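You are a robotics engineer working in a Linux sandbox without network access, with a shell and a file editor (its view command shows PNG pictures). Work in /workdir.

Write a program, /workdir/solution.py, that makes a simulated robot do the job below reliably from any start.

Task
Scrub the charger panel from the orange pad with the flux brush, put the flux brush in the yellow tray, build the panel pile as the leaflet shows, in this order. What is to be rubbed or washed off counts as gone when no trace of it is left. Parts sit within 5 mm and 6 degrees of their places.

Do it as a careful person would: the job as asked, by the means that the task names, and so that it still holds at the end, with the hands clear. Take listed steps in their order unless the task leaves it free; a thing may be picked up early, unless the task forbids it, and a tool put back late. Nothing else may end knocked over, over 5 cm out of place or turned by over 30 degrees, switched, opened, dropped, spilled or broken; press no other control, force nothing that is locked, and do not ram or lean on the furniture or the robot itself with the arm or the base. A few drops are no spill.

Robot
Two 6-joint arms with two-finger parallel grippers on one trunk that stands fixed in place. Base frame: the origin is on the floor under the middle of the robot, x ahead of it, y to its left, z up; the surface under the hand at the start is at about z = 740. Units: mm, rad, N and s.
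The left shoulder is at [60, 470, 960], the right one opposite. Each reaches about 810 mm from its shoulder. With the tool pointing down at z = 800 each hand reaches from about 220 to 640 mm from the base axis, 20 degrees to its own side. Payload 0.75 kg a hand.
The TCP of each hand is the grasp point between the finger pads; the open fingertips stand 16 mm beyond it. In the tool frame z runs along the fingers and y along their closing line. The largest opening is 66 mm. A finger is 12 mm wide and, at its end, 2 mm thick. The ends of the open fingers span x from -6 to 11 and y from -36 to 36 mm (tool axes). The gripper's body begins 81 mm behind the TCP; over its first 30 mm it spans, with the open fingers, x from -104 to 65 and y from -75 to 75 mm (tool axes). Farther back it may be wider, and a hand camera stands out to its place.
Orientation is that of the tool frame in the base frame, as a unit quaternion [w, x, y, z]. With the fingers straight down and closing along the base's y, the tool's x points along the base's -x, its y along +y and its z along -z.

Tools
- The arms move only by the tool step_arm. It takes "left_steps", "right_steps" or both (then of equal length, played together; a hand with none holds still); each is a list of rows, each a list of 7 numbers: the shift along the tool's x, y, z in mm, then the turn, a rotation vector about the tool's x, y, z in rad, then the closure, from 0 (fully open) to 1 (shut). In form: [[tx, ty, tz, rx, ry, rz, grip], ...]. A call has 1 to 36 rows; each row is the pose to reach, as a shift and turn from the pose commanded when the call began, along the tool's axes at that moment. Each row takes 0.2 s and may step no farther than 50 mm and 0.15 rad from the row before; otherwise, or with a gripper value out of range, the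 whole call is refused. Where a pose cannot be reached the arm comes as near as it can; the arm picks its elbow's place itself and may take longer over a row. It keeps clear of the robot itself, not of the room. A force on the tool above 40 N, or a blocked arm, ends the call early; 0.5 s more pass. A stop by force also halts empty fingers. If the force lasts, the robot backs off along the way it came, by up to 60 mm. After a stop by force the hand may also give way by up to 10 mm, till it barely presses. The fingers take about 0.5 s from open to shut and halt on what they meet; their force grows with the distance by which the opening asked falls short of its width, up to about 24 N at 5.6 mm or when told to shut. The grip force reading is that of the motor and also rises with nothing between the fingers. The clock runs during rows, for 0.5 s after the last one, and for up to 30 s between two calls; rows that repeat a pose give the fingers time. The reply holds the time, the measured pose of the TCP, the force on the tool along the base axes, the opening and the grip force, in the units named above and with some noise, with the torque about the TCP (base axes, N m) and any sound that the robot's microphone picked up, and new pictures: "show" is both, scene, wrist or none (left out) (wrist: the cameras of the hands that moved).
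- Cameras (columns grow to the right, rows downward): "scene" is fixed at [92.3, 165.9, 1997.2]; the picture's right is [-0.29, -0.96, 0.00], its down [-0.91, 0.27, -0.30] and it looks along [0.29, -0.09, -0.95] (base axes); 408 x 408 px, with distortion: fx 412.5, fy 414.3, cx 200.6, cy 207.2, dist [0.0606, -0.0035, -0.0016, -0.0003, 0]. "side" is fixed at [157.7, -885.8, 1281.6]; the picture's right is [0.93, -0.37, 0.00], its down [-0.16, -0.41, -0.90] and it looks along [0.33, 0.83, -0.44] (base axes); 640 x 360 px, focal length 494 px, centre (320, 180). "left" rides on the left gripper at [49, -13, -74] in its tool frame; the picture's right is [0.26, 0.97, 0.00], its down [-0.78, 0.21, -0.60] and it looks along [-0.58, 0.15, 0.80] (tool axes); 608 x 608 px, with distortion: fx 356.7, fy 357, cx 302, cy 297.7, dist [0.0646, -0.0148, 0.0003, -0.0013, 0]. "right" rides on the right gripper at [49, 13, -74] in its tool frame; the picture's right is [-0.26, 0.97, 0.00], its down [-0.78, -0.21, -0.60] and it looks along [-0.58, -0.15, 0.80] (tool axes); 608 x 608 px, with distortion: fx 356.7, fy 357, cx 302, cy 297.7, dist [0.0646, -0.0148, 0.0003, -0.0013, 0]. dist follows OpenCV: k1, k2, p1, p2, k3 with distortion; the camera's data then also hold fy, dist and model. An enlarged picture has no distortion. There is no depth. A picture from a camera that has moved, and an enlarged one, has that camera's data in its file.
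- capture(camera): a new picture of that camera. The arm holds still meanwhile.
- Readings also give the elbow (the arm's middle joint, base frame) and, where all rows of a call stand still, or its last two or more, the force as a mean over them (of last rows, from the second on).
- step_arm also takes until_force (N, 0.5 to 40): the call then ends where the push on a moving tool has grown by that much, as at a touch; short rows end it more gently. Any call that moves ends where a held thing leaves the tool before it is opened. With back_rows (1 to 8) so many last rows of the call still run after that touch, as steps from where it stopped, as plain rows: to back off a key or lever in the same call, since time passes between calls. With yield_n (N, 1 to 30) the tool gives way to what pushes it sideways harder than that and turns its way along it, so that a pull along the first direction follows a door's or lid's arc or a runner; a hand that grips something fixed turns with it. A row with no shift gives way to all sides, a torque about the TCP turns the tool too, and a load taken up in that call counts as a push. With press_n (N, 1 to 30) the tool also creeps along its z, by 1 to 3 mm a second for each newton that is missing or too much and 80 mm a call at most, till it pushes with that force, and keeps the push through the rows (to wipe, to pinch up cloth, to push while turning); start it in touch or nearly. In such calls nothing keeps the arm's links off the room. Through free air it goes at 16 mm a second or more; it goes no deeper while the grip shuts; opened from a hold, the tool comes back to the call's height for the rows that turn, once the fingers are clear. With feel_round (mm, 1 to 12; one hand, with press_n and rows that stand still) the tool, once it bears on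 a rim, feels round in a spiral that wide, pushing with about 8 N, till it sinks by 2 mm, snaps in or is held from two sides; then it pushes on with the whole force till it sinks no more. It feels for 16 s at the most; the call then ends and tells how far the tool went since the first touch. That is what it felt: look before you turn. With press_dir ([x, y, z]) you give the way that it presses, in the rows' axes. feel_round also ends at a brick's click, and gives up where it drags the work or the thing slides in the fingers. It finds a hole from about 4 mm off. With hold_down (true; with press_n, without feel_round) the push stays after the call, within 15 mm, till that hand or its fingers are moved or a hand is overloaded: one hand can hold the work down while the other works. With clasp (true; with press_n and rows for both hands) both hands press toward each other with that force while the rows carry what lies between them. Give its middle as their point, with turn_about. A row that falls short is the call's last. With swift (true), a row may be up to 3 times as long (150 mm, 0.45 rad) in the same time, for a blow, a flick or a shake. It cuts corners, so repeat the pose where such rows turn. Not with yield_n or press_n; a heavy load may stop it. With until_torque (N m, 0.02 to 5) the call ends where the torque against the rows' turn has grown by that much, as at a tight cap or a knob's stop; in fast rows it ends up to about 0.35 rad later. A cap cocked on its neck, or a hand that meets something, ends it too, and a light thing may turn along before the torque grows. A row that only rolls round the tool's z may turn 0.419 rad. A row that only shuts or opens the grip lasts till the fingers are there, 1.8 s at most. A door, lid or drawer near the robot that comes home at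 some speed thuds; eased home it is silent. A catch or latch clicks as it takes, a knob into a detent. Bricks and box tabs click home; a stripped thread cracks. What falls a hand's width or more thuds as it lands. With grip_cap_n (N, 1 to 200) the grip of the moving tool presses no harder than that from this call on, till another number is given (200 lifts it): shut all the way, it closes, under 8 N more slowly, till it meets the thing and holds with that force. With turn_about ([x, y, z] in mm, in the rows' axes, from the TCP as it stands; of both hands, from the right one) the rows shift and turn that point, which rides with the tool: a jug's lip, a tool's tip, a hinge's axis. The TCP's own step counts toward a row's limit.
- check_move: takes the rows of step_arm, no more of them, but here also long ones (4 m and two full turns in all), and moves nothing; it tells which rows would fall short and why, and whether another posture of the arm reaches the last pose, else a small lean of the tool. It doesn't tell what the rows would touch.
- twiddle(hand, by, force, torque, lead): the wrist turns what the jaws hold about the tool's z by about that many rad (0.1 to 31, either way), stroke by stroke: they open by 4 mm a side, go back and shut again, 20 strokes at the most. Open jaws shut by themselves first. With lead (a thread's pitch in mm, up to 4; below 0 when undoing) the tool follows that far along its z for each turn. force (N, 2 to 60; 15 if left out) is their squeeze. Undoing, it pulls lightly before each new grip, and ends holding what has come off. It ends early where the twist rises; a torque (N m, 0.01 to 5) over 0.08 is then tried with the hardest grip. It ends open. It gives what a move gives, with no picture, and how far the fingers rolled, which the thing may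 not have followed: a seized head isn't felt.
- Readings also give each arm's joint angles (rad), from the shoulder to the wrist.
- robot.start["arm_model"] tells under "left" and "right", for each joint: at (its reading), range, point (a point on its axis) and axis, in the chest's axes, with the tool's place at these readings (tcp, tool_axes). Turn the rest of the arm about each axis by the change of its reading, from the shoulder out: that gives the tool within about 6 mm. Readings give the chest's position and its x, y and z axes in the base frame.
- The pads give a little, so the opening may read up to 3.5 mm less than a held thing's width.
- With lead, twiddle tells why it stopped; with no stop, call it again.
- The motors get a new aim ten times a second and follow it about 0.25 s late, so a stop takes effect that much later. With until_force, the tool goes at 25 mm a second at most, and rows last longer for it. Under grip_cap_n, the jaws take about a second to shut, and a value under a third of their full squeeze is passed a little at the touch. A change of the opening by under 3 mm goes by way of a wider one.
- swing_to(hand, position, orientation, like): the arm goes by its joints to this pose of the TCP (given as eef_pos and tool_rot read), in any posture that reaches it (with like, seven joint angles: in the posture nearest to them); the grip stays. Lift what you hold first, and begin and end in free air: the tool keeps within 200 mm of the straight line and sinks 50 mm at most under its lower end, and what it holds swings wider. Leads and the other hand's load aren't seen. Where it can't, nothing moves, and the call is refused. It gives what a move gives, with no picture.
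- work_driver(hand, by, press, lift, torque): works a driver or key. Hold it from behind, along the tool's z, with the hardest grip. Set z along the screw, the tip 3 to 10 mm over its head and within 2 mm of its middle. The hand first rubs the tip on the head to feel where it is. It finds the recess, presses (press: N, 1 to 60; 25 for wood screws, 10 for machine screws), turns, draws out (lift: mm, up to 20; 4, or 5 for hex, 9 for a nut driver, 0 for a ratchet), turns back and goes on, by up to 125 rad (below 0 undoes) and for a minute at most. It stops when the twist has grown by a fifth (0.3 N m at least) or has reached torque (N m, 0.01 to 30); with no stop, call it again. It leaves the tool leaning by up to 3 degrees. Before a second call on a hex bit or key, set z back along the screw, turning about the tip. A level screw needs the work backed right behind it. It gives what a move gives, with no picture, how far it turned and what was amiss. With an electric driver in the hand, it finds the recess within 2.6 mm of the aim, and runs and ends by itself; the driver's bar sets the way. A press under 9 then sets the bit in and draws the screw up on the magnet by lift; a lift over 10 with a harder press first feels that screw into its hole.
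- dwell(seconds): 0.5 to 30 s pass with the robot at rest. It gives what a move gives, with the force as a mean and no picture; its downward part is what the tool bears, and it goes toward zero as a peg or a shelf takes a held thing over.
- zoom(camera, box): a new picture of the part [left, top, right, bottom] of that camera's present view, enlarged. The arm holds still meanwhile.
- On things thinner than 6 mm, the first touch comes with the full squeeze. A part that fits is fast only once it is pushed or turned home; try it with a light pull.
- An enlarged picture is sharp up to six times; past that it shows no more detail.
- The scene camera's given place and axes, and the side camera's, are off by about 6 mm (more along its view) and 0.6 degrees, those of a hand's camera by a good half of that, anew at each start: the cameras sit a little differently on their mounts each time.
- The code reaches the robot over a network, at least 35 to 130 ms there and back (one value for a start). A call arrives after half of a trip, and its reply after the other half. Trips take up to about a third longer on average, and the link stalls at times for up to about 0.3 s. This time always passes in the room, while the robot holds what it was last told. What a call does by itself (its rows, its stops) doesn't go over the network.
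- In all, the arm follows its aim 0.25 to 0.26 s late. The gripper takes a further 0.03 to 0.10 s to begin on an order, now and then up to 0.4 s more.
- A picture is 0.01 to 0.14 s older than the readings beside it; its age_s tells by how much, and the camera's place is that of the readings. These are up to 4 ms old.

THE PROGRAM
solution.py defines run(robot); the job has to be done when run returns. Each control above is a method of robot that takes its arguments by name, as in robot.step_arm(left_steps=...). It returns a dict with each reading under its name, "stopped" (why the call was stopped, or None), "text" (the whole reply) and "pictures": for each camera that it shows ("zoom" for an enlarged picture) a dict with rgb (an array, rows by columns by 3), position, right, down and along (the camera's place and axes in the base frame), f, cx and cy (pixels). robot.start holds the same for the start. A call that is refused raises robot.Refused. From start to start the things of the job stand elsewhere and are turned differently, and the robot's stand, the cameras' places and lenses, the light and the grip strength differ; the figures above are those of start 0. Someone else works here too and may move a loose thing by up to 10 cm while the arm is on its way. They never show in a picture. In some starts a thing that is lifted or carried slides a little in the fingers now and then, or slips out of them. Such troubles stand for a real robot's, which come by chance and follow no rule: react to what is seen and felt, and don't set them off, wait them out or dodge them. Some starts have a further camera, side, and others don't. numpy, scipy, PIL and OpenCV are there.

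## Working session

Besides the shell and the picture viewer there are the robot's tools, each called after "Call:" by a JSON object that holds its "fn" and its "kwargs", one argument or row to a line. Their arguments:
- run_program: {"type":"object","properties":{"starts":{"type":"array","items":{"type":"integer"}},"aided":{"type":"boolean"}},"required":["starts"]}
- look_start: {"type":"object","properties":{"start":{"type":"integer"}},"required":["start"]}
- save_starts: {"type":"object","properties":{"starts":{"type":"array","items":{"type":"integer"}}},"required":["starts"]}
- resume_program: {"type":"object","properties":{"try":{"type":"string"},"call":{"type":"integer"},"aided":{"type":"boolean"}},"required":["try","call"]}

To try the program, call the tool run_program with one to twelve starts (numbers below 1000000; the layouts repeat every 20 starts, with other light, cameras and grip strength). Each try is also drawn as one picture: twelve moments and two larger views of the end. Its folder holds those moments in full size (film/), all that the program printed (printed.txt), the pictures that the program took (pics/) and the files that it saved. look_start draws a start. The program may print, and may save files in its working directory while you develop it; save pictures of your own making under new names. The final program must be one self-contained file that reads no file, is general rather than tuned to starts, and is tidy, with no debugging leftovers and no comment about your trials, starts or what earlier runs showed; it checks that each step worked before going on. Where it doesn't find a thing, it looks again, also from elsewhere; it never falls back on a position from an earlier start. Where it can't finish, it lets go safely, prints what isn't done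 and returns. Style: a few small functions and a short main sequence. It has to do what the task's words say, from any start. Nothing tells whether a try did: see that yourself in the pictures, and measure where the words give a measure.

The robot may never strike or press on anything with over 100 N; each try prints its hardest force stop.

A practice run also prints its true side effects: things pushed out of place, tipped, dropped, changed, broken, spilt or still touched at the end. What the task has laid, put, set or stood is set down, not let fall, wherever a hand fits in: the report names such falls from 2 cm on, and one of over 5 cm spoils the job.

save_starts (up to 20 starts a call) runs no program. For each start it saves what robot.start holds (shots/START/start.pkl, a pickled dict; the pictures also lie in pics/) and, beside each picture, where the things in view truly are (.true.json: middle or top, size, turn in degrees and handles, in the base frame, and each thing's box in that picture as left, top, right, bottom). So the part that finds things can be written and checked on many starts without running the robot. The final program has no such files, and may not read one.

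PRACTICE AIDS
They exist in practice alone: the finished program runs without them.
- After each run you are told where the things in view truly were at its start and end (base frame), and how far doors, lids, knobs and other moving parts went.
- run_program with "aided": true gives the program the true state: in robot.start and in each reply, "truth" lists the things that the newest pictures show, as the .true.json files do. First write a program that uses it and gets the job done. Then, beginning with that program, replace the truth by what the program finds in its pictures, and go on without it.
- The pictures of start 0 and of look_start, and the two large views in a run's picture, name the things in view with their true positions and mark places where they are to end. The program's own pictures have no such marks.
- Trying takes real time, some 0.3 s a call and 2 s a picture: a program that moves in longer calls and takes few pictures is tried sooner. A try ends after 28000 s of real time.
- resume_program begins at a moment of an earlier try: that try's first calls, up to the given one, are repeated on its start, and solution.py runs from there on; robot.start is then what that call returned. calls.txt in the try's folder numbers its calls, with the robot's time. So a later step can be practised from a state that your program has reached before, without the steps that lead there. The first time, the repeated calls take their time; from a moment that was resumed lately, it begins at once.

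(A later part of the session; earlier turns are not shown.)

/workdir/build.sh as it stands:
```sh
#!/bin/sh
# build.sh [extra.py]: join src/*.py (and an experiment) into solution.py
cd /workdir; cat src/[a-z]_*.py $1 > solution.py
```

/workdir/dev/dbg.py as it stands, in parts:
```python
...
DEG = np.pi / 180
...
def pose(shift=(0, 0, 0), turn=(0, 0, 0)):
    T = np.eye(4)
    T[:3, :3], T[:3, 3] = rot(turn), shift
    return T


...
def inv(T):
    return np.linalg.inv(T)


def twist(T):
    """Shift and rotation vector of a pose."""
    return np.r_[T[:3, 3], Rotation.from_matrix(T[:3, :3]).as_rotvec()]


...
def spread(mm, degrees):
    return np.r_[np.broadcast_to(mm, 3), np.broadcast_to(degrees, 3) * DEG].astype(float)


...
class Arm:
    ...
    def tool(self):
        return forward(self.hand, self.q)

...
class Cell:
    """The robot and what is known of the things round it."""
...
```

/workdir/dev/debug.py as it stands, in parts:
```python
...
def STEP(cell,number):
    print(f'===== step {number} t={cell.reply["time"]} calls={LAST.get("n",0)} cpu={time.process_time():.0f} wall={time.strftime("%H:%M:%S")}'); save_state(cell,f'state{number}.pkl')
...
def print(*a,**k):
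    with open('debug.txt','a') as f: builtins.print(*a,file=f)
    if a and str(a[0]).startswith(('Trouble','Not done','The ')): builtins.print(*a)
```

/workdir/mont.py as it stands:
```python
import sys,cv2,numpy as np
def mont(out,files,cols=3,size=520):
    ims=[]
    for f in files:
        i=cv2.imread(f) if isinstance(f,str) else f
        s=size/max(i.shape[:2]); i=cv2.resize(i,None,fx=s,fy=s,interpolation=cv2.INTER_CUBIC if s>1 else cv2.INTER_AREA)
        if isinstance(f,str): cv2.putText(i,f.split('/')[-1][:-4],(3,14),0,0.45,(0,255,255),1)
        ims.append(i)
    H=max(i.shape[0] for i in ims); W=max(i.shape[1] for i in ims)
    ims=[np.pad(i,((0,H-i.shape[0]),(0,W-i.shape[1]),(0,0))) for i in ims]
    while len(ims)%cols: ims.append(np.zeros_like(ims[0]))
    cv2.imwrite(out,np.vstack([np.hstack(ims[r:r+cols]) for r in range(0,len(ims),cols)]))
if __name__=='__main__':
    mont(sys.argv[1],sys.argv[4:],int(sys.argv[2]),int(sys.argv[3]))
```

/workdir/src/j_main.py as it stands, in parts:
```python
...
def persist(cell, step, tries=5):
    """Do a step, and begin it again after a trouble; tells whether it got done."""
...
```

```bash
cd /workdir; cat src/e_cell.py
```

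```text
# ---------------------------------------------------------------- the workplace

ROBOT = [((-260, -620, 760), (170, 620, 835)), ((-230, -40, 0), (-130, 40, 2000))]
ON_BENCH = spread((30, 30, 0.01), (0.01, 0.01, 15))
ANYHOW = spread((30, 30, 15), (20, 20, 15))
LEANS = np.array([(0, 0, 0), (1, 0, 0), (-1, 0, 0), (0, 0.7, 0), (0, -0.7, 0)])
EVERYWHERE = (480, 0), 560, np.arange(0, 360, 10) * DEG
LAYOUT = [('carrier', [('carrier', np.eye(4))], 1), ('tray', [('tray', np.eye(4))], 1),
          ('pad', [('pad', np.eye(4)), ('panel', raised(PARTS_DOWN, PAD))], 1),
          ('panel', [('panel', np.eye(4))], 5), ('brush', [('brush', ON_ITS_SIDE)], 1)]


def place(group, T):
    return [Thing(kind, T @ local) for kind, local in group]


def shift(things, D):
    for thing in things:
        thing.T = D @ thing.T


def neighbours(known, things):
    return [other for other in known if other not in things and distance(other.T, things[0].T) < 260 and other.kind != 'leaflet']


def upright(thing):
    """A frame at the thing whose z axis points up."""
    return pose(thing.T[:3, 3])


class Cell:
    """The robot and what is known of the things round it."""

    def __init__(self, robot):
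        self.robot, self.reply = robot, robot.start
        self.scene = robot.start['pictures']['scene']
        self.scene_error = np.zeros(6)
        self.things, self.pile, self.furniture, self.area, self.earlier, self.calibrated = [], [], [], None, None, False
        self.arms = [Arm(self, 'left'), Arm(self, 'right')]

    def call(self, name, **arguments):
        try:
            reply = getattr(self.robot, name)(**arguments)
        except self.robot.Refused as refusal:
            raise Trouble(f'{name} was refused: {refusal}')
        if 'left_eef_pos' in reply:
            self.reply = reply
        for arm in self.arms:
            if arm.held:
                arm.held.T = arm.tool @ arm.in_hand
        return reply

    def all(self, *kinds):
        return [thing for thing in self.things if thing.kind in kinds]

    def one(self, kind):
        return self.all(kind)[0]

    def but(self, things):
        return [thing for thing in self.things if thing not in things]

    def other(self, arm):
        return self.arms[arm is self.arms[0]]

    def busy_arm(self):
        return next((arm for arm in self.arms if arm.held), None)

    def blocks(self, arm=None, without=(), floor=0.0):
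        """Everything that this arm must keep clear of, as inverse poses and half sizes of boxes."""
        boxes = [(np.eye(4), *box) for box in [((0, -2000, 0), (2000, 2000, BENCH + floor))] + ROBOT + self.furniture]
        boxes += [(thing.T, *box) for thing in self.but(without) for box in thing.model.blocks]
        boxes += self.other(arm).boxes() if arm else []
        return (np.array([inv(T @ pose(np.add(low, high) / 2)) for T, low, high in boxes]),
                np.array([np.subtract(high, low) / 2 for _, low, high in boxes]))

    def scene_camera(self, error):
        return camera_pose(self.scene) @ pose(error[:3], error[3:])

    def scene_view(self, points):
        """An enlarged picture of these points from the scene camera."""
        C = self.scene_camera(self.scene_error)
        pixels, size = View.of(self.scene, C).pixels(points), len(self.scene['rgb'])
        half = np.clip(np.ptp(pixels, axis=0).max() / 2 + 8, size / 12, size / 2)
        middle = np.clip((pixels.min(0) + pixels.max(0)) / 2, half, size - half)
        box = [int(round(v)) for v in (*(middle - half), *(middle + half))]
        blockers = np.vstack([arm.balls(arm.q)[0] + [0, 0, 0, 4] for arm in self.arms])
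        return View.of(self.call('zoom', camera='scene', box=box)['pictures']['zoom'], C, blockers)

    def close_up(self, things, margin=15):
        points = np.vstack([apply(thing.T, thing.shell()) for thing in things])
        return self.scene_view(np.vstack([points + [dx, dy, 0] for dx in (-margin, margin) for dy in (-margin, margin)]))

    def overview(self):
        return self.scene_view([(x, y, BENCH) for x in (200, 760) for y in (-560, 620)])

    def hand_view(self, arm, thing=None):
        """A picture of the hand's camera, at a size that suits the thing to be looked at."""
        picture = self.call('capture', camera=arm.hand)['pictures'][arm.hand]
        blockers = finger_balls(arm.reading('grip_width')) + [0, 0, 0, 1.5]
        if arm.held and arm.held is not thing:
            blockers = np.vstack([blockers, level(apply(arm.in_hand, arm.held.shell(12)), 6)])
        view = View.of(picture, arm.camera(arm.read_joints(), arm.errors), np.c_[apply(arm.tool, blockers[:, :3]), blockers[:, 3]])
        return view.reduced(apply(thing.T, thing.model.marks)) if thing else view


def candidates(view, group, centre, reach, yaws):
    """Where on the bench the group may stand, as (score, things)."""
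    T = flat(*centre, 0)
    return [(score, place(group, D @ T)) for score, D in search(view, place(group, T), T[:3, 3], reach, -np.asarray(yaws), 4.0, -UP)]


def facing_right(view, things, choices):
    """Of the turns that look much alike, the one that fits best."""
    hub = upright(things[0])
    spun = [moved(things, hub @ pose(turn=(0, 0, turn)) @ inv(hub)) for turn in choices]
    return max((moved(way, fit(view, way, hub, ON_BENCH, reaches=(6, 3)).D) for way in spun), key=lambda way: agreement(view, way))


def label_side(view, T):
    """The carrier's pose, turned so that its label lies at -y."""
    strip = grid(np.arange(-28, 29), (-97, -96, -95), FLOOR)
    return max((T, T @ pose(turn=(0, 0, np.pi))), key=lambda T: view.colours(apply(T, strip)).min(-1).mean())


def lies_free(thing, others):
    """Whether the thing, as it is taken to lie, cuts into none of the others."""
    points = apply(thing.T, thing.shell(10))
    return not any(np.any(np.all(np.abs(apply(inv(other.T), points) - np.add(low, high) / 2) < np.subtract(high, low) / 2 - 1, axis=1))
                   for other in others for low, high in other.model.blocks)


def sight_line(C, thing):
    """A frame at the thing whose z axis is this camera's line of sight."""
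    return axes(thing.T[:3, 3], thing.T[:3, 3] - C[:3, 3], (0, 1, 0))


def confirm_fallen(view, thing, others):
    """Fit a thing that may lean on something, from guesses round its best pose so far; tells whether it is there."""
    def tried(change):
        guess = replace(thing, T=thing.T @ change)
        found = fit(view, [guess], sight_line(view.C, guess), ANYHOW, others, reaches=(16, 8, 4))
        guess.T = found.D @ guess.T
        facing = abs(guess.T[:3, 2] @ sight_line(view.C, guess)[:3, 2])
        return agreement(view, [guess], others) * (facing > 0.4), found, guess.T

    thing.fallen, thing.T = True, pose(-8 * sight_line(view.C, thing)[:3, 2]) @ thing.T
    turns, steps = ((0, np.pi), (0, 40, -40)) if thing.kind == 'panel' else ((0,), (0,))
    for changes in ([pose(turn=lean * 35 * DEG) @ pose(turn=(0, 0, turn)) for lean in LEANS for turn in turns],
                    [pose((step, 0, 0), (0, 0, turn)) for step in steps for turn in turns], [pose(turn=lean * 15 * DEG) for lean in LEANS]):
        score, found, thing.T = max(map(tried, changes), key=lambda result: result[0])
        if score < 0.3:
            break
    DEBUG(view, thing, replace(found, D=np.eye(4)))
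    SAY('fallen', round(score, 2), twist(thing.T)[:3], np.arccos(thing.T[2, 2].clip(-1, 1)) / DEG, apply(thing.T, thing.shell())[:, 2].min())
    return score > 0.45 and found.holds(20, 0.65)


def confirm(view, things, others):
    """Tell whether things that were found roughly stand there, and correct their poses."""
    first = things[0]
    shift(things, fit(view, things, upright(first), ON_BENCH, others, reaches=(16, 8, 4)).D)
    if first.kind == 'carrier':
        shift(things, label_side(view, facing_right(view, things, (0, np.pi / 2))[0].T) @ inv(first.T))
    for thing in things:
        if thing.kind == 'panel' and first.kind != 'carrier':
            thing.T = facing_right(view, [thing], (0, np.pi))[0].T
    found = fit(view, things, upright(first), ON_BENCH, others, reaches=(4, 3))
    shift(things, found.D)
    DEBUG(view, first, replace(found, D=np.eye(4)))
    if first.kind in RESTING:
        return found.holds(20, 0.6 if first.kind == 'brush' else 0.85) and slope(first.T) < 0.1 and lies_free(first, others)
    return found.holds(6, 0.2 if first.kind == 'leaflet' else 0.5)


def discover(cell, guesses, known, patience=4):
    """Look closely at the best guesses that are none of the known things; yields those that hold, with their pictures."""
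    def among(others, within):
        return any(other.kind == first.kind and np.linalg.norm((first.T - other.T)[:2, 3]) < within for other in others)

    tried = []
    for _, things in sorted(guesses, key=lambda guess: -guess[0]):
        first = things[0]
        if first.T[0, 3] < 180 or among(known + tried, 50):
            continue
        tried += [replace(first), first]
        view, others = cell.close_up(things), neighbours(known, things)
        there = confirm(view, things, others) or (first.kind in RESTING and confirm_fallen(cell.close_up(things, 45), first, others))
        if there and not among(known, 15):
            yield things, view
        elif not (patience := patience - 1):
            return


def lookouts(cell):
    """Pictures of the whole bench: two from the scene camera, then one from each free hand."""
    for _ in range(2):
        yield cell.overview()
    for arm in [arm for arm in cell.arms if not arm.held]:
        arm.travel(LOOKOUT, opening=WIDE)
        view = cell.hand_view(arm)
        arm.park()
        yield view


def find_furniture(cell):
    """Box in the shelf beside the bench's left end (its post, its board and its inside), and the wall cabinet."""
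    x, y = np.mean([thing.T[0, 3] for thing in cell.all('panel', 'carrier')]), cell.one('holder').T[1, 3]
    strip = grid(np.arange(x - 190, x + 380, 4), np.arange(y + 53, y + 130), BENCH)
    colours = cell.scene_view(strip.reshape(-1, 3)).colours(strip)
    end = y + 55 + np.sqrt(np.linalg.norm(colours[:, 4:] - colours[:, :-4], axis=-1).clip(0, 40)).mean(0).argmax()
    SAY('bench end', end, end - y)
    cell.furniture = [((x - 15, end + 30, 0), (x + 60, 2000, 2000)), ((x, end + 30, 0), (2000, 2000, 990)),
                      ((x, end + 65, 0), (2000, 2000, 2000)), ((x + 290, -2000, 1050), (2000, 2000, 2000))]


def survey(cell):
    """Find all the things, and from them the furniture."""
    sights, cell.things, first_view = [], [], cell.overview()
    for name, group, count in LAYOUT + [('rack', RACK, 1), ('leaflet', [('leaflet', LEANING)], 1)]:
        middle = np.mean([thing.T[:2, 3] for thing in cell.all('panel', 'carrier')] or [(480, 0)], axis=0)
        centre, reach, yaws = {'rack': (middle + [0, 370], 180, np.arange(-130, -49, 5) * DEG),
                               'leaflet': (middle + [200, -60], 200, np.arange(-110, -69, 5) * DEG)}.get(name, EVERYWHERE)
        for view in itertools.chain([first_view], lookouts(cell)):
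            found = list(itertools.islice(discover(cell, candidates(view, group, centre, reach, yaws), cell.things), count))
            cell.things += [thing for things, _ in found for thing in things]
            sights, count = sights + found, count - len(found)
            if not count:
                break
        else:
            raise Trouble(f'no {name} was found')
    find_furniture(cell)
    cell.area = cv2.convexHull(np.float32(np.vstack([apply(t.T, t.shell())[:, :2] for t in cell.but(cell.all('leaflet'))])))
    return sights


def in_rack(cell, sheet):
    return distance(sheet.T, cell.one('holder').T) < 120 and sheet.T[2, 1] > 0.98


def open_groups(cell):
    """The things that can be seen from above, in groups that move as one."""
    standing = [sheet for sheet in cell.all(*THICK) if in_rack(cell, sheet) and not sheet.fallen]
    groups = [[cell.one('carrier')] + cell.pile, [cell.one('holder')] + standing]
    return groups + [[thing] for thing in cell.but(sum(groups, []) + cell.all('leaflet') + [arm.held for arm in cell.arms])]


def track(cell, view, things, sigma, reaches):
    """Fit things where they were; a panel's four boards are alike, so it may fit better one board further along."""
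    T, others = things[0].T, neighbours(cell.things, things)
    frame = sight_line(cell.scene_camera(cell.scene_error), things[0]) if things[0].fallen else upright(things[0])
    found = fit(view, things, frame, sigma, others, reaches=reaches)
    for step in (40, -40) if things[0].kind == 'panel' and not found.holds(share=0.9) else ():
        other = fit(view, things, frame, sigma, others, T @ pose((step, 0, 0)) @ inv(T), reaches)
        found = other if other.holds(found.good + 4, found.good / max(found.visible, 1) + 0.1) else found
    DEBUG(view, things[0], found)
    return found


def travelled(thing, D):
    """How far this motion takes any part of the thing sideways."""
    return np.linalg.norm((apply(D @ thing.T, thing.shell()) - apply(thing.T, thing.shell()))[:, :2], axis=1).max()


def follow_up(cell, things, view=None):
    """Correct the poses of things that are about where they were; tells whether they are."""
    found = track(cell, view or cell.close_up(things), things, ON_BENCH, (14, 6, 3))
    there = found.holds(6, 0.8 if things[0].kind == 'panel' else 0.6)
    if there:
        shift(things, found.D)
    return there


def ground(cell, T):
    """How high above the bench a thing comes to lie here."""
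    def over(kind, half):
        return np.all(np.abs(apply(inv(cell.one(kind).T), T[:3, 3])[:2]) < half)

    if over('carrier', 100):
        return max([FLOOR] + [sheet.T[2, 3] - BENCH + 1 for sheet in cell.pile if sheet.kind in THICK])
    return PAD * (over('pad', (95, 50)) or over('tray', (50, 117)))


def loose_candidates(cell, view, thing, leans):
    """Where a loose thing may lie, on the bench or on a level support, or lean in one of these ways."""
    level_ways = [(raised(way, height), height) for way in RESTING[thing.kind] for height in {0, PAD, ground(cell, cell.one('carrier').T)}]
    leaning = [way @ pose(turn=lean * 55 * DEG) for way in RESTING[thing.kind] for lean in leans]
    ways = level_ways + [(raised(way, -apply(way, thing.shell())[:, 2].min()), None) for way in leaning]
    return [(score, things) for way, height in ways for score, things in candidates(view, [(thing.kind, way)], *EVERYWHERE)
            if height in (None, ground(cell, things[0].T))]


def find_again(cell, things, known):
    """Search for things that were moved or have fallen: first where it is likeliest, then at large, then from the hands."""
    first, yaw = things[0], yaw_of(things[0].T)
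    group = [(thing.kind, inv(flat(*first.T[:2, 3], yaw)) @ thing.T) for thing in things]
    for attempt, view in enumerate(lookouts(cell)):
        if first.kind in RESTING:
            guesses = loose_candidates(cell, view if attempt else view.changed_since(cell.earlier), first, LEANS[1:] if attempt < 2 else [])
        else:
            guesses = candidates(view, group, *(EVERYWHERE if attempt else (first.T[:2, 3], 130, yaw + np.arange(-30, 31, 5) * DEG)))
        for found, _ in discover(cell, guesses, known):
            first.fallen = found[0].fallen
            shift(things, found[0].T @ inv(first.T))
            return True
    print(f'The {first.kind} was not found again.')
    return False


def refresh(cell):
    """Look at everything anew. What seems gone may only lie under a fallen thing."""
    lost = [things for things in open_groups(cell) if not follow_up(cell, things)]
    lost.sort(key=lambda things: (not things[0].fallen, things[0].kind in RESTING))
    for number, things in enumerate(lost):
        covered = any(first.fallen and first.kind in THICK and distance(first.T, things[0].T) < 150 for first, *_ in lost[:number])
        if not (number and follow_up(cell, things) or covered):
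            find_again(cell, things, cell.but(sum(lost[number:], cell.pile[:len(cell.pile) // 3 * 3])))
    top = cell.pile[-1:]
    if lost and top and top[0].kind in THICK and not follow_up(cell, top) and find_again(cell, top, cell.but(top)):
        cell.pile.pop()


def stow(arm):
    """Draw the arm straight back and up from wherever it starts, then turn it out of the picture."""
    folded = np.r_[arm.q[0], PARKED[1:3], arm.q[3], PARKED[4], arm.q[5]]
    high = np.r_[folded[0], -0.55, 1.75, folded[3], 1.9, folded[5]]
    way = [arm.q, high, np.r_[PARKED[0], high[1:3], 0, high[4], PARKED[5]], PARKED]
    arm.follow(np.vstack([joint_line(a, b, 15)[1:] for a, b in zip(way, way[1:])]))
    arm.take_over()


def viewpoints(cell, arm, count):
    """Postures, as unlike each other as can be, from which the hand's camera sees a panel."""
    rng, blocks, options = np.random.default_rng(0), cell.blocks(arm), []
    panels = [panel for panel in cell.all('panel') if panel.T[2, 2] > 0]
    for _ in range(1500):
        panel = panels[rng.integers(len(panels))]
        C = axes((0, 0, 0), (*rng.uniform(-0.7, 0.7, 2), -1), (0, 1, 0)) @ pose(turn=(0, 0, rng.uniform(-np.pi, np.pi)))
        q = inverse(arm.hand, pose(panel.T[:3, 3] - C[:3, 2] * rng.uniform(200, 260)) @ C @ inv(arm.mount))
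        if q is not None and np.abs(q[[3, 5]]).max() < 2 and q[2] > 0.8 and arm.clearance(q, blocks)[0] > 55:
            options.append(q)
    if len(options) < count:
        raise Trouble(f'the {arm.hand} hand has no view of a panel')
    chosen = [min(options, key=lambda q: np.abs(q[3:] - [0, 1.3, 0.5]).sum())]
    while len(chosen) < count:
        chosen.append(max(options, key=lambda q: min(np.linalg.norm((q - c) * [2, 2, 1, 1, 1.5, 0.5]) for c in chosen)))
    return chosen[:1] + sorted(chosen[1:], key=lambda q: q[5])


def adjust(cell, panels, sightings):
    """Fit the errors of both arms and of all cameras, and the panels' places, to every sighting."""
    def unpack(x):
        return x[:6], (x[6:18], x[18:30]), [panel.T @ flat(*v, 0) for panel, v in zip(panels, x[30:].reshape(-1, 3))]

    def residuals(x):
        scene, errors, poses = unpack(x)
        out = [x / sigma]
        for arm, joints, view, matches in sightings:
            C = arm.camera(joints, errors[cell.arms.index(arm)]) if arm else cell.scene_camera(scene)
            out.append(misses(replace(view, C=C), poses, matches).ravel())
        return np.concatenate(out)

    per_arm = np.r_[np.array([0.7, 0.7, 0.7, 3, 3, 3]) * DEG, spread(2.5, 0.3)]
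    sigma = np.r_[spread((5, 5, 10), 0.5), per_arm, per_arm, np.tile([100, 100, 1], len(panels))]
    start = np.r_[cell.scene_error, cell.arms[0].errors, cell.arms[1].errors, np.zeros(3 * len(panels))]
    solved = least_squares(residuals, start, x_scale='jac', loss='soft_l1', max_nfev=10)
    before = cell.scene_camera(cell.scene_error)
    cell.scene_error, errors, poses = unpack(solved.x)
    for arm, found in zip(cell.arms, errors):
        arm.errors = found
    for thing in cell.but(panels):
        seen = cell.scene_camera(cell.scene_error) @ inv(before) @ thing.T
        eye, height = cell.scene_camera(cell.scene_error)[:3, 3], thing.T[2, 3]
        point = eye + (seen[:3, 3] - eye) * (height - eye[2]) / (seen[2, 3] - eye[2])
        thing.T = pose(point - thing.T[:3, 3]) @ thing.T
    for panel, T in zip(panels, poses):
        panel.T = T


def calibrate(cell, sights):
    """Let each hand look at the panels from several sides, to learn where it truly is."""
    panels = [panel for panel in cell.all('panel') if panel.T[2, 2] > 0]
    sightings = []
    for things, view in sights:
        if things[0] in panels:
            matches = fit(view, things, upright(things[0]), spread(20, 2), reaches=(4, 3)).matches
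            sightings.append((None, None, view, [matches[0] + panels.index(things[0])] + matches[1:]))
    for arm in cell.arms:
        seen = 0
        for q in viewpoints(cell, arm, 5):
            arm.travel(q)
            view = cell.hand_view(arm)
            centre = view.C[:3, 3] + view.C[:3, 2] * 230
            near = [panel for panel in panels if np.linalg.norm(panel.T[:3, 3] - centre) < 230]
            guesses = [np.eye(4)] + [D for _, D in search(view, near, centre, 60, np.array([-4, 0, 4]) * DEG, 2.5)[:3]]
            best = max((fit(view, panels, view.C, spread(15, 5), start=D, reaches=(12, 6, 3)) for D in guesses), key=lambda found: found.good)
            if best.holds(20):
                sightings.append((arm, arm.read_joints(), view, best.matches))
                adjust(cell, panels, sightings)
                seen += 1
        arm.park()
        if seen < 3:
            raise Trouble(f'the {arm.hand} hand could not be calibrated')
    find_furniture(cell)
    cell.calibrated = True
```

```bash
cd /workdir; cat > dev/h56.py <<'EOF'

_draw_out, _aim_plate, _caught = draw_out, aim_plate, caught
INJ = {'aims': 0}
def spoil(arm, angle, step=(0, 0, 0)):
    hub = pose(arm.tool[:3, 3])
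    arm.held.T = pose(step) @ hub @ pose(turn=arm.held.T[:3, 2] * angle * DEG) @ inv(hub) @ arm.held.T
    arm.in_hand = inv(arm.tool) @ arm.held.T
def draw_out(cell, arm, sheet, pinch):
    _draw_out(cell, arm, sheet, pinch)
    INJ['true'] = arm.in_hand
    if not INJ['aims']:
        spoil(arm, 13 * INJ['sign']); print('INJ turn')
def aim_plate(cell, arm, poses):
    _aim_plate(cell, arm, poses)
    if arm.held.kind == 'panel': return
    INJ['aims'] += 1
    print('aimed', INJ['aims'], (twist(inv(INJ['true']) @ arm.in_hand) / spread(1, 1)).round(1))
    if INJ['aims'] <= 2:
        spoil(arm, (3.5 if INJ['aims'] == 1 else -INJ['size']) * INJ['sign']); print('INJ error')
def caught(cell, arm, T):
    r = _caught(cell, arm, T)
    print('caught', r)
    return r and INJ['aims'] != 2
def run(robot):
    cell = Cell(robot)
    k = int(abs(robot.start['right_eef_pos'][0]) // 3)
    INJ['sign'], INJ['size'] = (1, -1)[k % 2], (4, 6)[k // 2 % 2]
    print(INJ)
    for number, step in enumerate([prepare, partial(build, count=2), partial(build, count=3)]):
        STEP(cell, number)
        if not persist(cell, step, 3):
            return print('Not done:', number)
    print('The test is done')
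EOF
cat dev/debug.py dev/h56.py > /tmp/h.py; ./build.sh /tmp/h.py; python -c "import solution" && rm -f debug.txt
```

```text
(no output)
```

Call:
{"fn": "run_program", "kwargs": {
  "starts": [104,105,101,102],
  "aided": true
}}

```text
start 104: the program ran to its end; ended at 269 s after 139 calls; force stops 0; side effects: none; picture: runs/056_start104/film.png
truly, at the start (base frame, mm): flux brush middle [226.0, -330.0, 747.0], turned 79.0 degrees; charger panel middle [233.0, 0.0, 754.0], turned 92.0 degrees; yellow tray top [492.0, -427.0, 744.0], turned -102.0 degrees; panel carrier middle [418.0, 0.0, 778.0], turned -87.0 degrees; charger panel middle [347.0, -233.0, 749.0], turned -90.0 degrees; charger panel middle [470.0, -229.0, 749.0], turned -85.0 degrees; separator sheet middle [323.0, 335.0, 838.0], turned 7.0 degrees; charger panel middle [249.0, 193.0, 749.0], turned -92.0 degrees; charger panel middle [353.0, 215.0, 749.0], turned -89.0 degrees; separator sheet middle [318.0, 375.0, 838.0], turned 7.0 degrees; charger panel middle [599.0, 207.0, 749.0], turned -168.0 degrees; cardboard cover middle [313.0, 418.0, 838.0], turned 7.0 degrees; orange pad middle [233.0, 0.0, 742.0], turned -90.0 degrees; sheet holder middle [318.0, 379.0, 762.0], turned -83.0 degrees
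truly, at the end (base frame, mm): flux brush middle [226.0, -330.0, 747.0], turned 79.0 degrees; charger panel middle [233.0, 0.0, 754.0], turned 92.0 degrees; yellow tray top [492.0, -427.0, 744.0], turned -102.0 degrees; panel carrier middle [419.0, 0.0, 778.0], turned -87.0 degrees; charger panel middle [347.0, -233.0, 749.0], turned -90.0 degrees; charger panel middle [470.0, -229.0, 749.0], turned -85.0 degrees; separator sheet middle [417.0, 1.0, 765.0], turned -87.0 degrees; charger panel middle [374.0, -5.0, 755.0], turned -87.0 degrees; charger panel middle [465.0, 3.0, 755.0], turned -85.0 degrees; separator sheet middle [318.0, 375.0, 838.0], turned 7.0 degrees; charger panel middle [599.0, 207.0, 749.0], turned -168.0 degrees; cardboard cover middle [313.0, 418.0, 838.0], turned 7.0 degrees; sheet holder middle [318.0, 379.0, 762.0], turned -83.0 degrees
truly, parts that move: bottom left small parts cabinet drawer slides from 0 (shut) to 125 (open) mm: 0 at the start, 0 to 0 on the way, 0 at the end; third left small parts cabinet drawer slides from 0 (shut) to 125 (open) mm: 0 at the start, 0 to 0 on the way, 0 at the end; bottom third small parts cabinet drawer slides from 0 (shut) to 125 (open) mm: 0 at the start, 0 to 0 on the way, 0 at the end; bottom right small parts cabinet drawer slides from 0 (shut) to 125 (open) mm: 0 at the start, 0 to 0 on the way, 0 at the end
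The test is done

start 105: the program ran to its end; ended at 285 s after 146 calls; force stops 0; side effects: none; picture: runs/056_start105/film.png
truly, at the start (base frame, mm): flux brush middle [257.0, -167.0, 747.0], turned 90.0 degrees; charger panel middle [290.0, 104.0, 754.0], turned 79.0 degrees; yellow tray top [465.0, -352.0, 744.0], turned -88.0 degrees; panel carrier middle [500.0, 104.0, 778.0], turned -93.0 degrees; charger panel middle [374.0, -134.0, 749.0], turned -100.0 degrees; charger panel middle [525.0, -119.0, 749.0], turned -101.0 degrees; separator sheet middle [503.0, 449.0, 838.0], turned 4.0 degrees; charger panel middle [279.0, 440.0, 749.0], turned -85.0 degrees; charger panel middle [415.0, 331.0, 749.0], turned -92.0 degrees; separator sheet middle [500.0, 489.0, 838.0], turned 4.0 degrees; charger panel middle [541.0, 324.0, 749.0], turned -93.0 degrees; cardboard cover middle [497.0, 533.0, 838.0], turned 4.0 degrees; orange pad middle [290.0, 104.0, 742.0], turned -103.0 degrees; yellow tray middle [465.0, -352.0, 750.0], turned -88.0 degrees; sheet holder middle [500.0, 493.0, 762.0], turned -86.0 degrees
truly, at the end (base frame, mm): flux brush middle [257.0, -167.0, 747.0], turned 90.0 degrees; charger panel middle [290.0, 104.0, 754.0], turned 79.0 degrees; yellow tray top [465.0, -352.0, 744.0], turned -88.0 degrees; panel carrier middle [500.0, 104.0, 778.0], turned -93.0 degrees; charger panel middle [374.0, -134.0, 749.0], turned -100.0 degrees; charger panel middle [525.0, -119.0, 749.0], turned -101.0 degrees; separator sheet middle [511.0, 108.0, 793.0], turned -89.0 degrees; charger panel middle [547.0, 100.0, 755.0], turned -93.0 degrees; charger panel middle [453.0, 106.0, 755.0], turned -93.0 degrees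; separator sheet middle [500.0, 489.0, 838.0], turned 4.0 degrees; charger panel middle [541.0, 324.0, 749.0], turned -93.0 degrees; cardboard cover middle [497.0, 533.0, 838.0], turned 4.0 degrees
truly, parts that move: bottom third small parts cabinet drawer slides from 0 (shut) to 125 (open) mm: 0 at the start, 0 to 0 on the way, 0 at the end; bottom right small parts cabinet drawer slides from 0 (shut) to 125 (open) mm: 0 at the start, 0 to 0 on the way, 0 at the end; bottom left small parts cabinet drawer slides from 0 (shut) to 125 (open) mm: 0 at the start, 0 to 0 on the way, 0 at the end
The test is done

start 101: the program ran to its end; ended at 303 s after 168 calls; force stops 0; side effects: none; picture: runs/056_start101/film.png
truly, at the start (base frame, mm): flux brush middle [367.0, -262.0, 747.0], turned 90.0 degrees; charger panel middle [370.0, 33.0, 754.0], turned 90.0 degrees; yellow tray top [600.0, -374.0, 744.0], turned -76.0 degrees; panel carrier middle [598.0, 46.0, 778.0], turned -88.0 degrees; charger panel middle [486.0, -175.0, 749.0], turned -93.0 degrees; charger panel middle [625.0, -176.0, 749.0], turned 76.0 degrees; separator sheet middle [573.0, 388.0, 838.0], turned -10.0 degrees; charger panel middle [373.0, 265.0, 749.0], turned -84.0 degrees; charger panel middle [503.0, 265.0, 749.0], turned -89.0 degrees; separator sheet middle [580.0, 427.0, 838.0], turned -10.0 degrees; charger panel middle [641.0, 265.0, 749.0], turned -87.0 degrees; cardboard cover middle [588.0, 470.0, 838.0], turned -10.0 degrees; orange pad middle [370.0, 33.0, 742.0], turned -92.0 degrees; yellow tray middle [600.0, -374.0, 750.0], turned -76.0 degrees
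truly, at the end (base frame, mm): flux brush middle [367.0, -262.0, 747.0], turned 90.0 degrees; charger panel middle [370.0, 33.0, 754.0], turned 90.0 degrees; yellow tray top [600.0, -374.0, 744.0], turned -76.0 degrees; panel carrier middle [598.0, 46.0, 778.0], turned -88.0 degrees; charger panel middle [486.0, -175.0, 749.0], turned -93.0 degrees; charger panel middle [625.0, -176.0, 749.0], turned 76.0 degrees; separator sheet middle [599.0, 47.0, 765.0], turned -89.0 degrees; charger panel middle [373.0, 265.0, 749.0], turned -84.0 degrees; charger panel middle [644.0, 48.0, 755.0], turned -88.0 degrees; separator sheet middle [580.0, 427.0, 838.0], turned -10.0 degrees; charger panel middle [551.0, 45.0, 755.0], turned -88.0 degrees; cardboard cover middle [588.0, 470.0, 838.0], turned -10.0 degrees
truly, parts that move: bottom right small parts cabinet drawer slides from 0 (shut) to 125 (open) mm: 0 at the start, 0 to 0 on the way, 0 at the end; bottom third small parts cabinet drawer slides from 0 (shut) to 125 (open) mm: 0 at the start, 0 to 0 on the way, 0 at the end; bottom left small parts cabinet drawer slides from 0 (shut) to 125 (open) mm: 0 at the start, 0 to 0 on the way, 0 at the end
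Trouble: the carrier is not where it was.
The test is done

start 102: the program ran to its end; ended at 374 s after 213 calls; force stops 0; side effects: none; picture: runs/056_start102/film.png
truly, at the start (base frame, mm): flux brush middle [251.0, -192.0, 747.0], turned 90.0 degrees; charger panel middle [286.0, 70.0, 754.0], turned 94.0 degrees; yellow tray top [493.0, -335.0, 744.0], turned -90.0 degrees; panel carrier middle [480.0, 93.0, 778.0], turned -96.0 degrees; charger panel middle [390.0, -156.0, 749.0], turned -88.0 degrees; charger panel middle [563.0, -167.0, 749.0], turned -85.0 degrees; separator sheet middle [547.0, 447.0, 838.0], turned 5.0 degrees; charger panel middle [275.0, 306.0, 749.0], turned -102.0 degrees; charger panel middle [419.0, 322.0, 749.0], turned -104.0 degrees; separator sheet middle [544.0, 487.0, 838.0], turned 5.0 degrees; charger panel middle [565.0, 318.0, 749.0], turned -82.0 degrees; cardboard cover middle [540.0, 530.0, 838.0], turned 5.0 degrees; yellow tray middle [493.0, -335.0, 750.0], turned -90.0 degrees; orange pad middle [286.0, 70.0, 742.0], turned -88.0 degrees; bottom right small parts cabinet drawer middle [815.0, -196.0, 1079.0], slid to 0.0 (shut 0.0, open 125.0); bottom third small parts cabinet drawer middle [815.0, -99.0, 1079.0], slid to 0.0 (shut 0.0, open 125.0)
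truly, at the end (base frame, mm): flux brush middle [251.0, -192.0, 747.0], turned 90.0 degrees; charger panel middle [286.0, 70.0, 754.0], turned 94.0 degrees; yellow tray top [493.0, -335.0, 744.0], turned -90.0 degrees; panel carrier middle [480.0, 93.0, 778.0], turned -96.0 degrees; charger panel middle [390.0, -156.0, 749.0], turned -88.0 degrees; charger panel middle [563.0, -167.0, 749.0], turned -85.0 degrees; separator sheet middle [494.0, 87.0, 765.0], turned -121.0 degrees; charger panel middle [526.0, 88.0, 755.0], turned -96.0 degrees; charger panel middle [434.0, 98.0, 755.0], turned -96.0 degrees; separator sheet middle [544.0, 487.0, 838.0], turned 5.0 degrees; charger panel middle [565.0, 318.0, 749.0], turned -82.0 degrees; cardboard cover middle [540.0, 530.0, 838.0], turned 5.0 degrees
truly, parts that move: bottom right small parts cabinet drawer slides from 0 (shut) to 125 (open) mm: 0 at the start, 0 to 0 on the way, 0 at the end; bottom third small parts cabinet drawer slides from 0 (shut) to 125 (open) mm: 0 at the start, 0 to 0 on the way, 0 at the end; third right small parts cabinet drawer slides from 0 (shut) to 125 (open) mm: 0 at the start, 0 to 0 on the way, 0 at the end; bottom left small parts cabinet drawer slides from 0 (shut) to 125 (open) mm: 0 at the start, 0 to 0 on the way, 0 at the end; bottom second small parts cabinet drawer slides from 0 (shut) to 125 (open) mm: 0 at the start, 0 to 0 on the way, 0 at the end
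Trouble: the carrier is not where it was.
Trouble: the fingers missed the separator.
Trouble: the fingers missed the separator.
Not done: 2
```

```bash
cd /workdir; for s in 104 105 101 102; do echo "=== $s"; grep -n "step 2" runs/056_start$s/debug.txt; sed -n '/===== step 2/,$p' runs/056_start$s/debug.txt | grep -v "^down\|^snap" | cut -c1-200 | head -70; done
```

```text
=== 104
59:===== step 2 t=205.9 calls=99 cpu=63 wall=08:58:03
===== step 2 t=205.9 calls=99 cpu=63 wall=08:58:03
left Pinch(point=(-10, 93, 0), inward=(0, -1, 0), span=172, sink=2, angle=np.float64(0.0), side=-1) None 25.0 37.0
look 31 separator 13/13 [-0.6 -0.6 -0.   0.3  0.1 -1.3]
at sheet t=218 off [ 0.6  1.1  0.5  0.  -0.  -0.2] F [0.6, -0.8, 4.9]
width 1.0
INJ turn
look 32 separator 30/30 [ -1.8 -21.2   1.4  -4.9   0.1 -11.3]
look 33 separator 30/30 [-0.4 -0.8  0.2 -0.7 -0.1 -0.6]
aimed 1 [ 0.6 -0.6 -0.  -0.3  0.   0.2]
INJ error
look 34 carrier 14/15 [ 0.4  0.  -0.  -0.   0.  -0.1]
above t=237 off [ 0.   0.3 -0.5  0.3  0.  -0.1] F [0.5, -1.7, -0.8]
look 35 separator 17/30 [-2.3  4.2  1.   1.8 -0.   2.1]
caught? 17 30 16.877288523278636 1.0 4.2
caught True
look 36 separator 30/30 [ 1.  -0.3 -0.3 -0.3 -0.2 -0.5]
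aimed 2 [-4.9 -1.9 -0.1 -0.1  0.1 -2.8]
INJ error
look 37 carrier 14/14 [ 0.8  0.  -0.  -0.   0.  -0.1]
above t=253 off [ 0.2 -0.3  0.7 -0.1  0.   0.1] F [-1.5, 5.5, -1.9]
look 38 separator 30/30 [-0.5  5.5  0.2  1.7 -0.   3. ]
caught? 30 30 9.337231523774902 1.0 1.5
caught True
low t=261 off [-0.4 -0.7  0.1 -0.  -0.2 -0.2] F [-4.0, 11.4, 3.9]
free t=263 off [-0.4  0.7 -1.  -0.3  0.1  0.4] F [3.1, -13.5, -8.0]
look 40 carrier 46/46 [ 0.3  0.6  0.   0.   0.  -0.1]
off carrier [ 0.  0.  0. -0. -0. -0.]
look 41 separator 30/30 [-0.5  1.3 -0.  -0.   0.  -0.1]
off separator [  -0.74   -0.8    25.2  -180.      0.15   -0.  ]
   TRUE carrier [419.0, 0.0, 778.0] -87.0 [('sepa', [-1.1, -1.9, 25.0], 0.0, 180), ('char', [2.6, -45.2, 15.0], 0.0, 0), ('char', [-0.6, 46.1, 15.0], 2.0, 0)]
The test is done
=== 105
59:===== step 2 t=215.8 calls=105 cpu=57 wall=08:58:04
===== step 2 t=215.8 calls=105 cpu=57 wall=08:58:04
left Pinch(point=(-10, 93, 0), inward=(0, -1, 0), span=172, sink=2, angle=np.float64(0.0), side=-1) None 20.0 28.0
look 31 separator 13/13 [-0.3 -1.1 -0.   0.3 -0.  -0.3]
at sheet t=226 off [-0.  -0.7  0.5 -0.  -0.2 -0. ] F [1.9, -1.4, 3.4]
width 1.2
INJ turn
look 32 separator 31/31 [ -1.5 -19.3   0.3  -4.9   0.2 -12.2]
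look 33 separator 32/32 [-1.9 -0.8  0.7 -0.3  0.4 -0.1]
aimed 1 [-1.8 -1.  -0.1 -0.4  0.5  0.4]
INJ error
look 34 carrier 10/17 [ 0.5 -1.2  0.  -0.   0.   0. ]
look 35 carrier 8/11 [ 1.8 -3.8 -5.6  0.6  0.3 -0.5]
above t=248 off [ 0.2  0.6 -0.6  0.1  0.1 -0. ] F [-1.5, -2.2, -8.2]
look 36 separator 16/31 [-2.  -7.3  0.6 -1.8  0.2 -4.1]
caught? 16 31 18.952254605678004 1.2 4.1
caught True
look 37 separator 32/32 [ 0.2 -5.8  0.  -1.3 -0.2 -3.4]
look 38 separator 32/32 [-1.1  0.4  0.3 -0.   0.3  0. ]
aimed 2 [-2.3 -0.9 -0.3 -0.5  0.6  0.6]
INJ error
look 39 carrier 12/19 [ 0.5  0.4 -0.   0.  -0.   0.2]
above t=266 off [-0.1 -0.5  0.4 -0.1 -0.2  0.1] F [0.2, 0.6, -1.5]
look 40 separator 19/32 [-0.8  5.8  0.6  0.8 -0.   4.3]
caught? 19 32 12.49269735767023 1.2 4.3
caught True
low t=277 off [ 0.9  0.1 -0.1 -0.1 -0.1  0.3] F [-4.9, 8.0, 5.1]
free t=279 off [ 0.2 -1.5 -0.2 -0.1 -0.2  0.2] F [5.9, -9.0, -9.3]
look 42 carrier 26/37 [ 0.4 -0.  -0.  -0.  -0.  -0.1]
off carrier [ 0. -0.  0. -0.  0.  0.]
look 43 separator 19/30 [-0.6  2.1  0.   0.   0.   1.6]
off separator [ -2.02  -1.07  25.2  179.98   2.6   -0.  ]
   TRUE carrier [500.0, 104.0, 778.0] -93.0 [('sepa', [-4.6, 10.8, 53.0], 4.0, 162), ('char', [1.5, 47.1, 15.0], 0.0, 0), ('char', [0.5, -47.0, 15.0], 0.0, 0)]
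The test is done
=== 101
59:===== step 2 t=223.4 calls=113 cpu=57 wall=08:58:16
===== step 2 t=223.4 calls=113 cpu=57 wall=08:58:16
left Pinch(point=(-10, 93, 0), inward=(0, -1, 0), span=172, sink=2, angle=np.float64(0.0), side=-1) None 20.0 28.0
look 31 separator 11/11 [-1.1  1.3 -0.1  0.4 -0.  -0.3]
at sheet t=235 off [ 1.   0.2  1.3  0.1 -0.4  0.1] F [-8.5, 1.5, 0.3]
width 1.0
INJ turn
look 32 separator 30/33 [ 6.2 20.7 -2.8  4.5  0.2 11.9]
look 33 separator 33/33 [ 0.8  0.7 -0.5 -0.  -0.1  0.1]
aimed 1 [ 2.2 -8.4  0.5 -0.  -0.1  0.2]
INJ error
look 34 carrier 9/20 [ 0.3 -0.  -0.   0.  -0.  -0. ]
look 35 carrier 10/10 [-1.6 -2.  -5.2  0.1  0.3  0. ]
above t=252 off [ 0.2  0.4  0.5 -0.3 -0.1  0.2] F [-2.1, 5.6, -0.4]
look 36 separator 19/32 [ 0.3  7.7 -0.1  1.7  0.1  4.1]
caught? 19 32 14.135581045643216 1.0 2.5
caught True
look 37 separator 33/33 [ 0.5  6.3 -0.2  1.4 -0.4  3.6]
look 38 separator 33/33 [ 0.   0.3 -0.2  0.1  0.1 -0. ]
aimed 2 [ 2.  -8.8  0.7  0.3 -0.2 -0.2]
INJ error
look 39 carrier 12/21 [ 0.5 -2.   0.  -0.  -0.  -0.1]
look 40 carrier 9/9 [-7.8  2.4 -0.9  0.1  0.2  0.5]
Trouble: the carrier is not where it was.
look 41 carrier 42/46 [ 0. -0. -0.  0.  0. -0.]
look 42 holder 55/66 [ 0.   0.  -0.   0.  -0.  -0.2]
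look 43 tray 27/27 [ 0.  -0.1 -0.   0.   0.  -0.7]
look 44 pad 28/28 [ 0.4 -0.1 -0.  -0.  -0.  -1.7]
look 45 panel 59/59 [-0.2  0.1 -0.   0.  -0.   0. ]
look 46 panel 79/79 [ 0.   0.1 -0.   0.   0.  -0. ]
look 47 panel 79/79 [-0. -0. -0.  0.  0. -0.]
look 48 panel 79/79 [-0.1  0.1 -0.  -0.  -0.  -0. ]
look 49 brush 44/44 [-0.  -0.1 -0.   0.  -0.  -0.3]
look 50 separator 33/33 [ -2.8 -16.4   1.   -3.6   0.1  -9.3]
look 51 separator 33/33 [ 0.4 -0.3 -0.3  0.   0.1  0.1]
aimed 3 [ 7.9 -8.1  1.   0.   0.1  3.7]
look 52 carrier 15/17 [ 0.3 -0.1 -0.   0.   0.  -0. ]
above t=287 off [-0.3  0.2  0.2  0.1 -0.2 -0.1] F [0.7, -1.7, 2.8]
look 53 separator 33/33 [-0.2 -0.1 -0.   0.   0.1  0.2]
caught? 33 33 0.8151097992284104 1.0 1.5
caught False
low t=295 off [ 0.2 -1.4  0.8 -0.1  0.1 -0. ] F [-6.9, 11.2, 5.7]
free t=296 off [ 0.4 -1.1  1.   0.1 -0.1 -0.1] F [7.9, -11.4, -9.2]
look 55 carrier 43/46 [ 0.5  0.4 -0.   0.  -0.  -0.1]
off carrier [-0.  0. -0. -0.  0. -0.]
look 56 separator 32/33 [ 0.7  0.3 -0.   0.   0.  -0.3]
off separator [  0.06   0.16  25.2  180.    -0.19   0.  ]
   TRUE carrier [598.0, 46.0, 778.0] -88.0 [('sepa', [-1.0, 1.0, 25.0], -1.0, 180), ('char', [-0.4, 46.0, 15.0], 0.0, 0), ('char', [-0.6, -47.0, 15.0], 0.0, 0)]
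The test is done
=== 102
59:===== step 2 t=203.5 calls=101 cpu=60 wall=08:57:56
===== step 2 t=203.5 calls=101 cpu=60 wall=08:57:56
left Pinch(point=(-10, 93, 0), inward=(0, -1, 0), span=172, sink=2, angle=np.float64(0.0), side=-1) None 20.0 28.0
look 31 separator 10/10 [-0.6  1.7 -0.   0.4  0.1 -0.2]
at sheet t=216 off [ 0.8  0.2  0.8 -0.1 -0.2 -0. ] F [-0.5, -0.8, 3.4]
width 1.5
INJ turn
look 32 separator 31/31 [ 2.2 19.1 -0.3  4.3 -0.5 12.1]
look 33 separator 31/31 [-0.4  0.1 -0.   0.2  0.2  0.1]
aimed 1 [ 2.7 -0.3  0.4 -0.2  0.   0. ]
INJ error
look 34 carrier 12/21 [ 0.6 -0.1 -0.   0.  -0.   0.1]
look 35 carrier 16/16 [ 0.3  0.9  0.4  0.3 -0.1  0.1]
above t=232 off [ 0.7 -0.3 -0.1 -0.   0.1 -0.1] F [0.4, -4.6, -1.0]
look 36 separator 17/33 [ 37.   -0.1 -12.7  -0.2  -0.2   2.1]
caught? 17 33 37.52042208924105 1.5 3.7
caught True
look 37 separator 31/31 [ 1.1  4.2 -0.1  0.8 -0.3  2.3]
look 38 separator 31/31 [ 0.4 -0.2 -0.2  0.1  0.1 -0. ]
aimed 2 [ 4.4 -0.9  0.4 -0.1 -0.   1.1]
INJ error
look 39 carrier 12/21 [ 0.9 -0.1 -0.   0.  -0.   0. ]
look 40 carrier 14/14 [-1.5  0.4 -1.   0.5  0.3  0.1]
above t=248 off [-0.1 -0.   0.5 -0.1  0.1  0.1] F [3.6, -8.4, -8.9]
look 41 separator 17/30 [-2.7 -8.2  1.1 -0.9 -0.2 -4.6]
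caught? 17 30 20.109444374581393 1.5 3.6
caught True
low t=259 off [-1.2  0.7 -2.3  0.3 -0.1 -0.1] F [-3.8, 5.6, 4.7]
free t=260 off [-0.2  0.4 -1.3  0.2  0.1 -0. ] F [4.3, -6.8, -10.2]
look 43 carrier 22/46 [ 0.3 -0.3 -0.   0.   0.   0. ]
Trouble: the carrier is not where it was.
look 44 carrier 22/46 [ 0.4 -0.3 -0.   0.   0.  -0. ]
look 45 holder 54/70 [ 1.3  1.3 -0.   0.   0.  -0.2]
look 46 tray 27/28 [ 0.3  0.  -0.   0.   0.  -0.4]
look 47 pad 28/28 [ 0.2  0.1 -0.   0.   0.  -1.3]
look 48 panel 59/59 [-0.3 -0.1 -0.   0.   0.   0.2]
look 49 panel 79/79 [-0.1 -0.1 -0.   0.  -0.   0. ]
look 50 panel 79/79 [ 0.  -0.1 -0.   0.   0.   0. ]
look 51 panel 79/79 [ 0.1  0.1 -0.   0.  -0.  -0.1]
look 52 brush 44/44 [ 0.  -0.1 -0.   0.  -0.  -0.2]
look 53 separator 9/31 [ 1.1 -2.2 -0.   0.   0.   0.6]
look 54 carrier 25/46 [0. 0. 0. 0. 0. 0.]
look 55 separator 9/31 [ 3.5 -1.8 -0.   0.   0.   1.2]
look 56 separator 23/34 [0. 0. 0. 0. 0. 0.]
look 57 separator 32/34 [0. 0. 0. 0. 0. 0.]
fallen 0.97 [492.34  68.89 760.51] 0.5505225856583714 758.1983554101687
right Pinch(point=(-100, -30, 0), inward=(1, 0, 0), span=180, sink=2, angle=np.float64(-0.3490658503988659), side=-1) 0.8726646259971648 14.999999999999998 22.0
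under t=304 off [ 0.8 -0.1 -1.3 -0.1 -0.   0.2] F [-5.9, -7.5, 5.4]
risen t=310 off [ 1.2 -1.3 -0.8 -0.2 -0.2  0.1] F [-10.2, -14.9, 0.9]
width 0.0
Trouble: the fingers missed the separator.
look 60 carrier 22/32 [ 0.1  0.1 -0.  -0.   0.   0. ]
look 61 holder 54/70 [ 0.   0.1 -0.   0.   0.  -0. ]
look 62 tray 25/27 [-0.2 -0.2 -0.   0.   0.   0.2]
look 63 pad 28/28 [ 0.2 -0.  -0.   0.   0.  -0.1]
look 64 panel 59/59 [ 0. -0. -0.  0.  0. -0.]
look 65 panel 79/79 [ 0. -0. -0.  0. -0.  0.]
look 66 panel 79/79 [ 0. -0. -0.  0.  0. -0.]
look 67 panel 79/79 [-0.  0. -0.  0. -0.  0.]
look 68 brush 44/44 [-0.  0. -0.  0. -0.  0.]
look 69 separator 15/34 [-0.7  4.  -0.5 -1.1  0.2  3.3]
look 70 separator 26/33 [0. 0. 0. 0. 0. 0.]
look 71 separator 31/34 [0. 0. 0. 0. 0. 0.]
fallen 0.96 [501.7   89.49 761.6 ] 0.7671595902282923 758.8595805139912
left Pinch(point=(100, 30, 0), inward=(-1, 0, 0), span=180, sink=2, angle=np.float64(0.0), side=-1) 0.9599310885968813 14.999999999999998 22.0
under t=356 off [ 1.4  0.7  2.6  0.1 -0.4 -0. ] F [-0.2, 0.5, 4.4]
risen t=363 off [-1.3  0.1 -0.8 -0.   0.3  0.1] F [7.9, -4.2, -5.4]
width 0.0
Trouble: the fingers missed the separator.
look 74 carrier 26/32 [-0.   0.1 -0.  -0.   0.   0. ]
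look 75 holder 54/70 [-0.  0. -0.  0.  0.  0.]
```

```bash
cd /workdir; r=runs/056_start102; python mont.py /tmp/m.png 3 520 $r/look057.jpg $r/look058.jpg $r/look059.jpg $r/look071.jpg $r/look072.jpg $r/look073.jpg; grep -h -B1 "^off separator\|^off cover" runs/0{3,4,5}*/debug.txt | grep "^look" | awk '{split($4,a,"/"); printf "%s %.2f\n",$3,a[1]/a[2]}' | sort | uniq -c | sort -k2,2 -k3,3n | head -50; grep -h "^width" runs/05[036]*/debug.txt | awk '$2<4{print $2}' | sort -n | uniq -c
```

```text
      1 cover 0.79
      1 cover 0.91
      2 cover 0.94
      1 cover 0.97
      5 cover 1.00
      1 separator 0.63
      2 separator 0.97
     20 separator 1.00
      3 0.0
      3 1.0
      1 1.1
      4 1.2
      5 1.3
      2 1.4
      7 1.5
      4 1.6
      3 1.7
      1 1.8
      3 1.9
      1 2.0
      1 2.1
      3 2.7
      3 2.8
      4 3.0grep: runs/03*/debug.txt: No such file or directory
grep: runs/04*/debug.txt: No such file or directory
```

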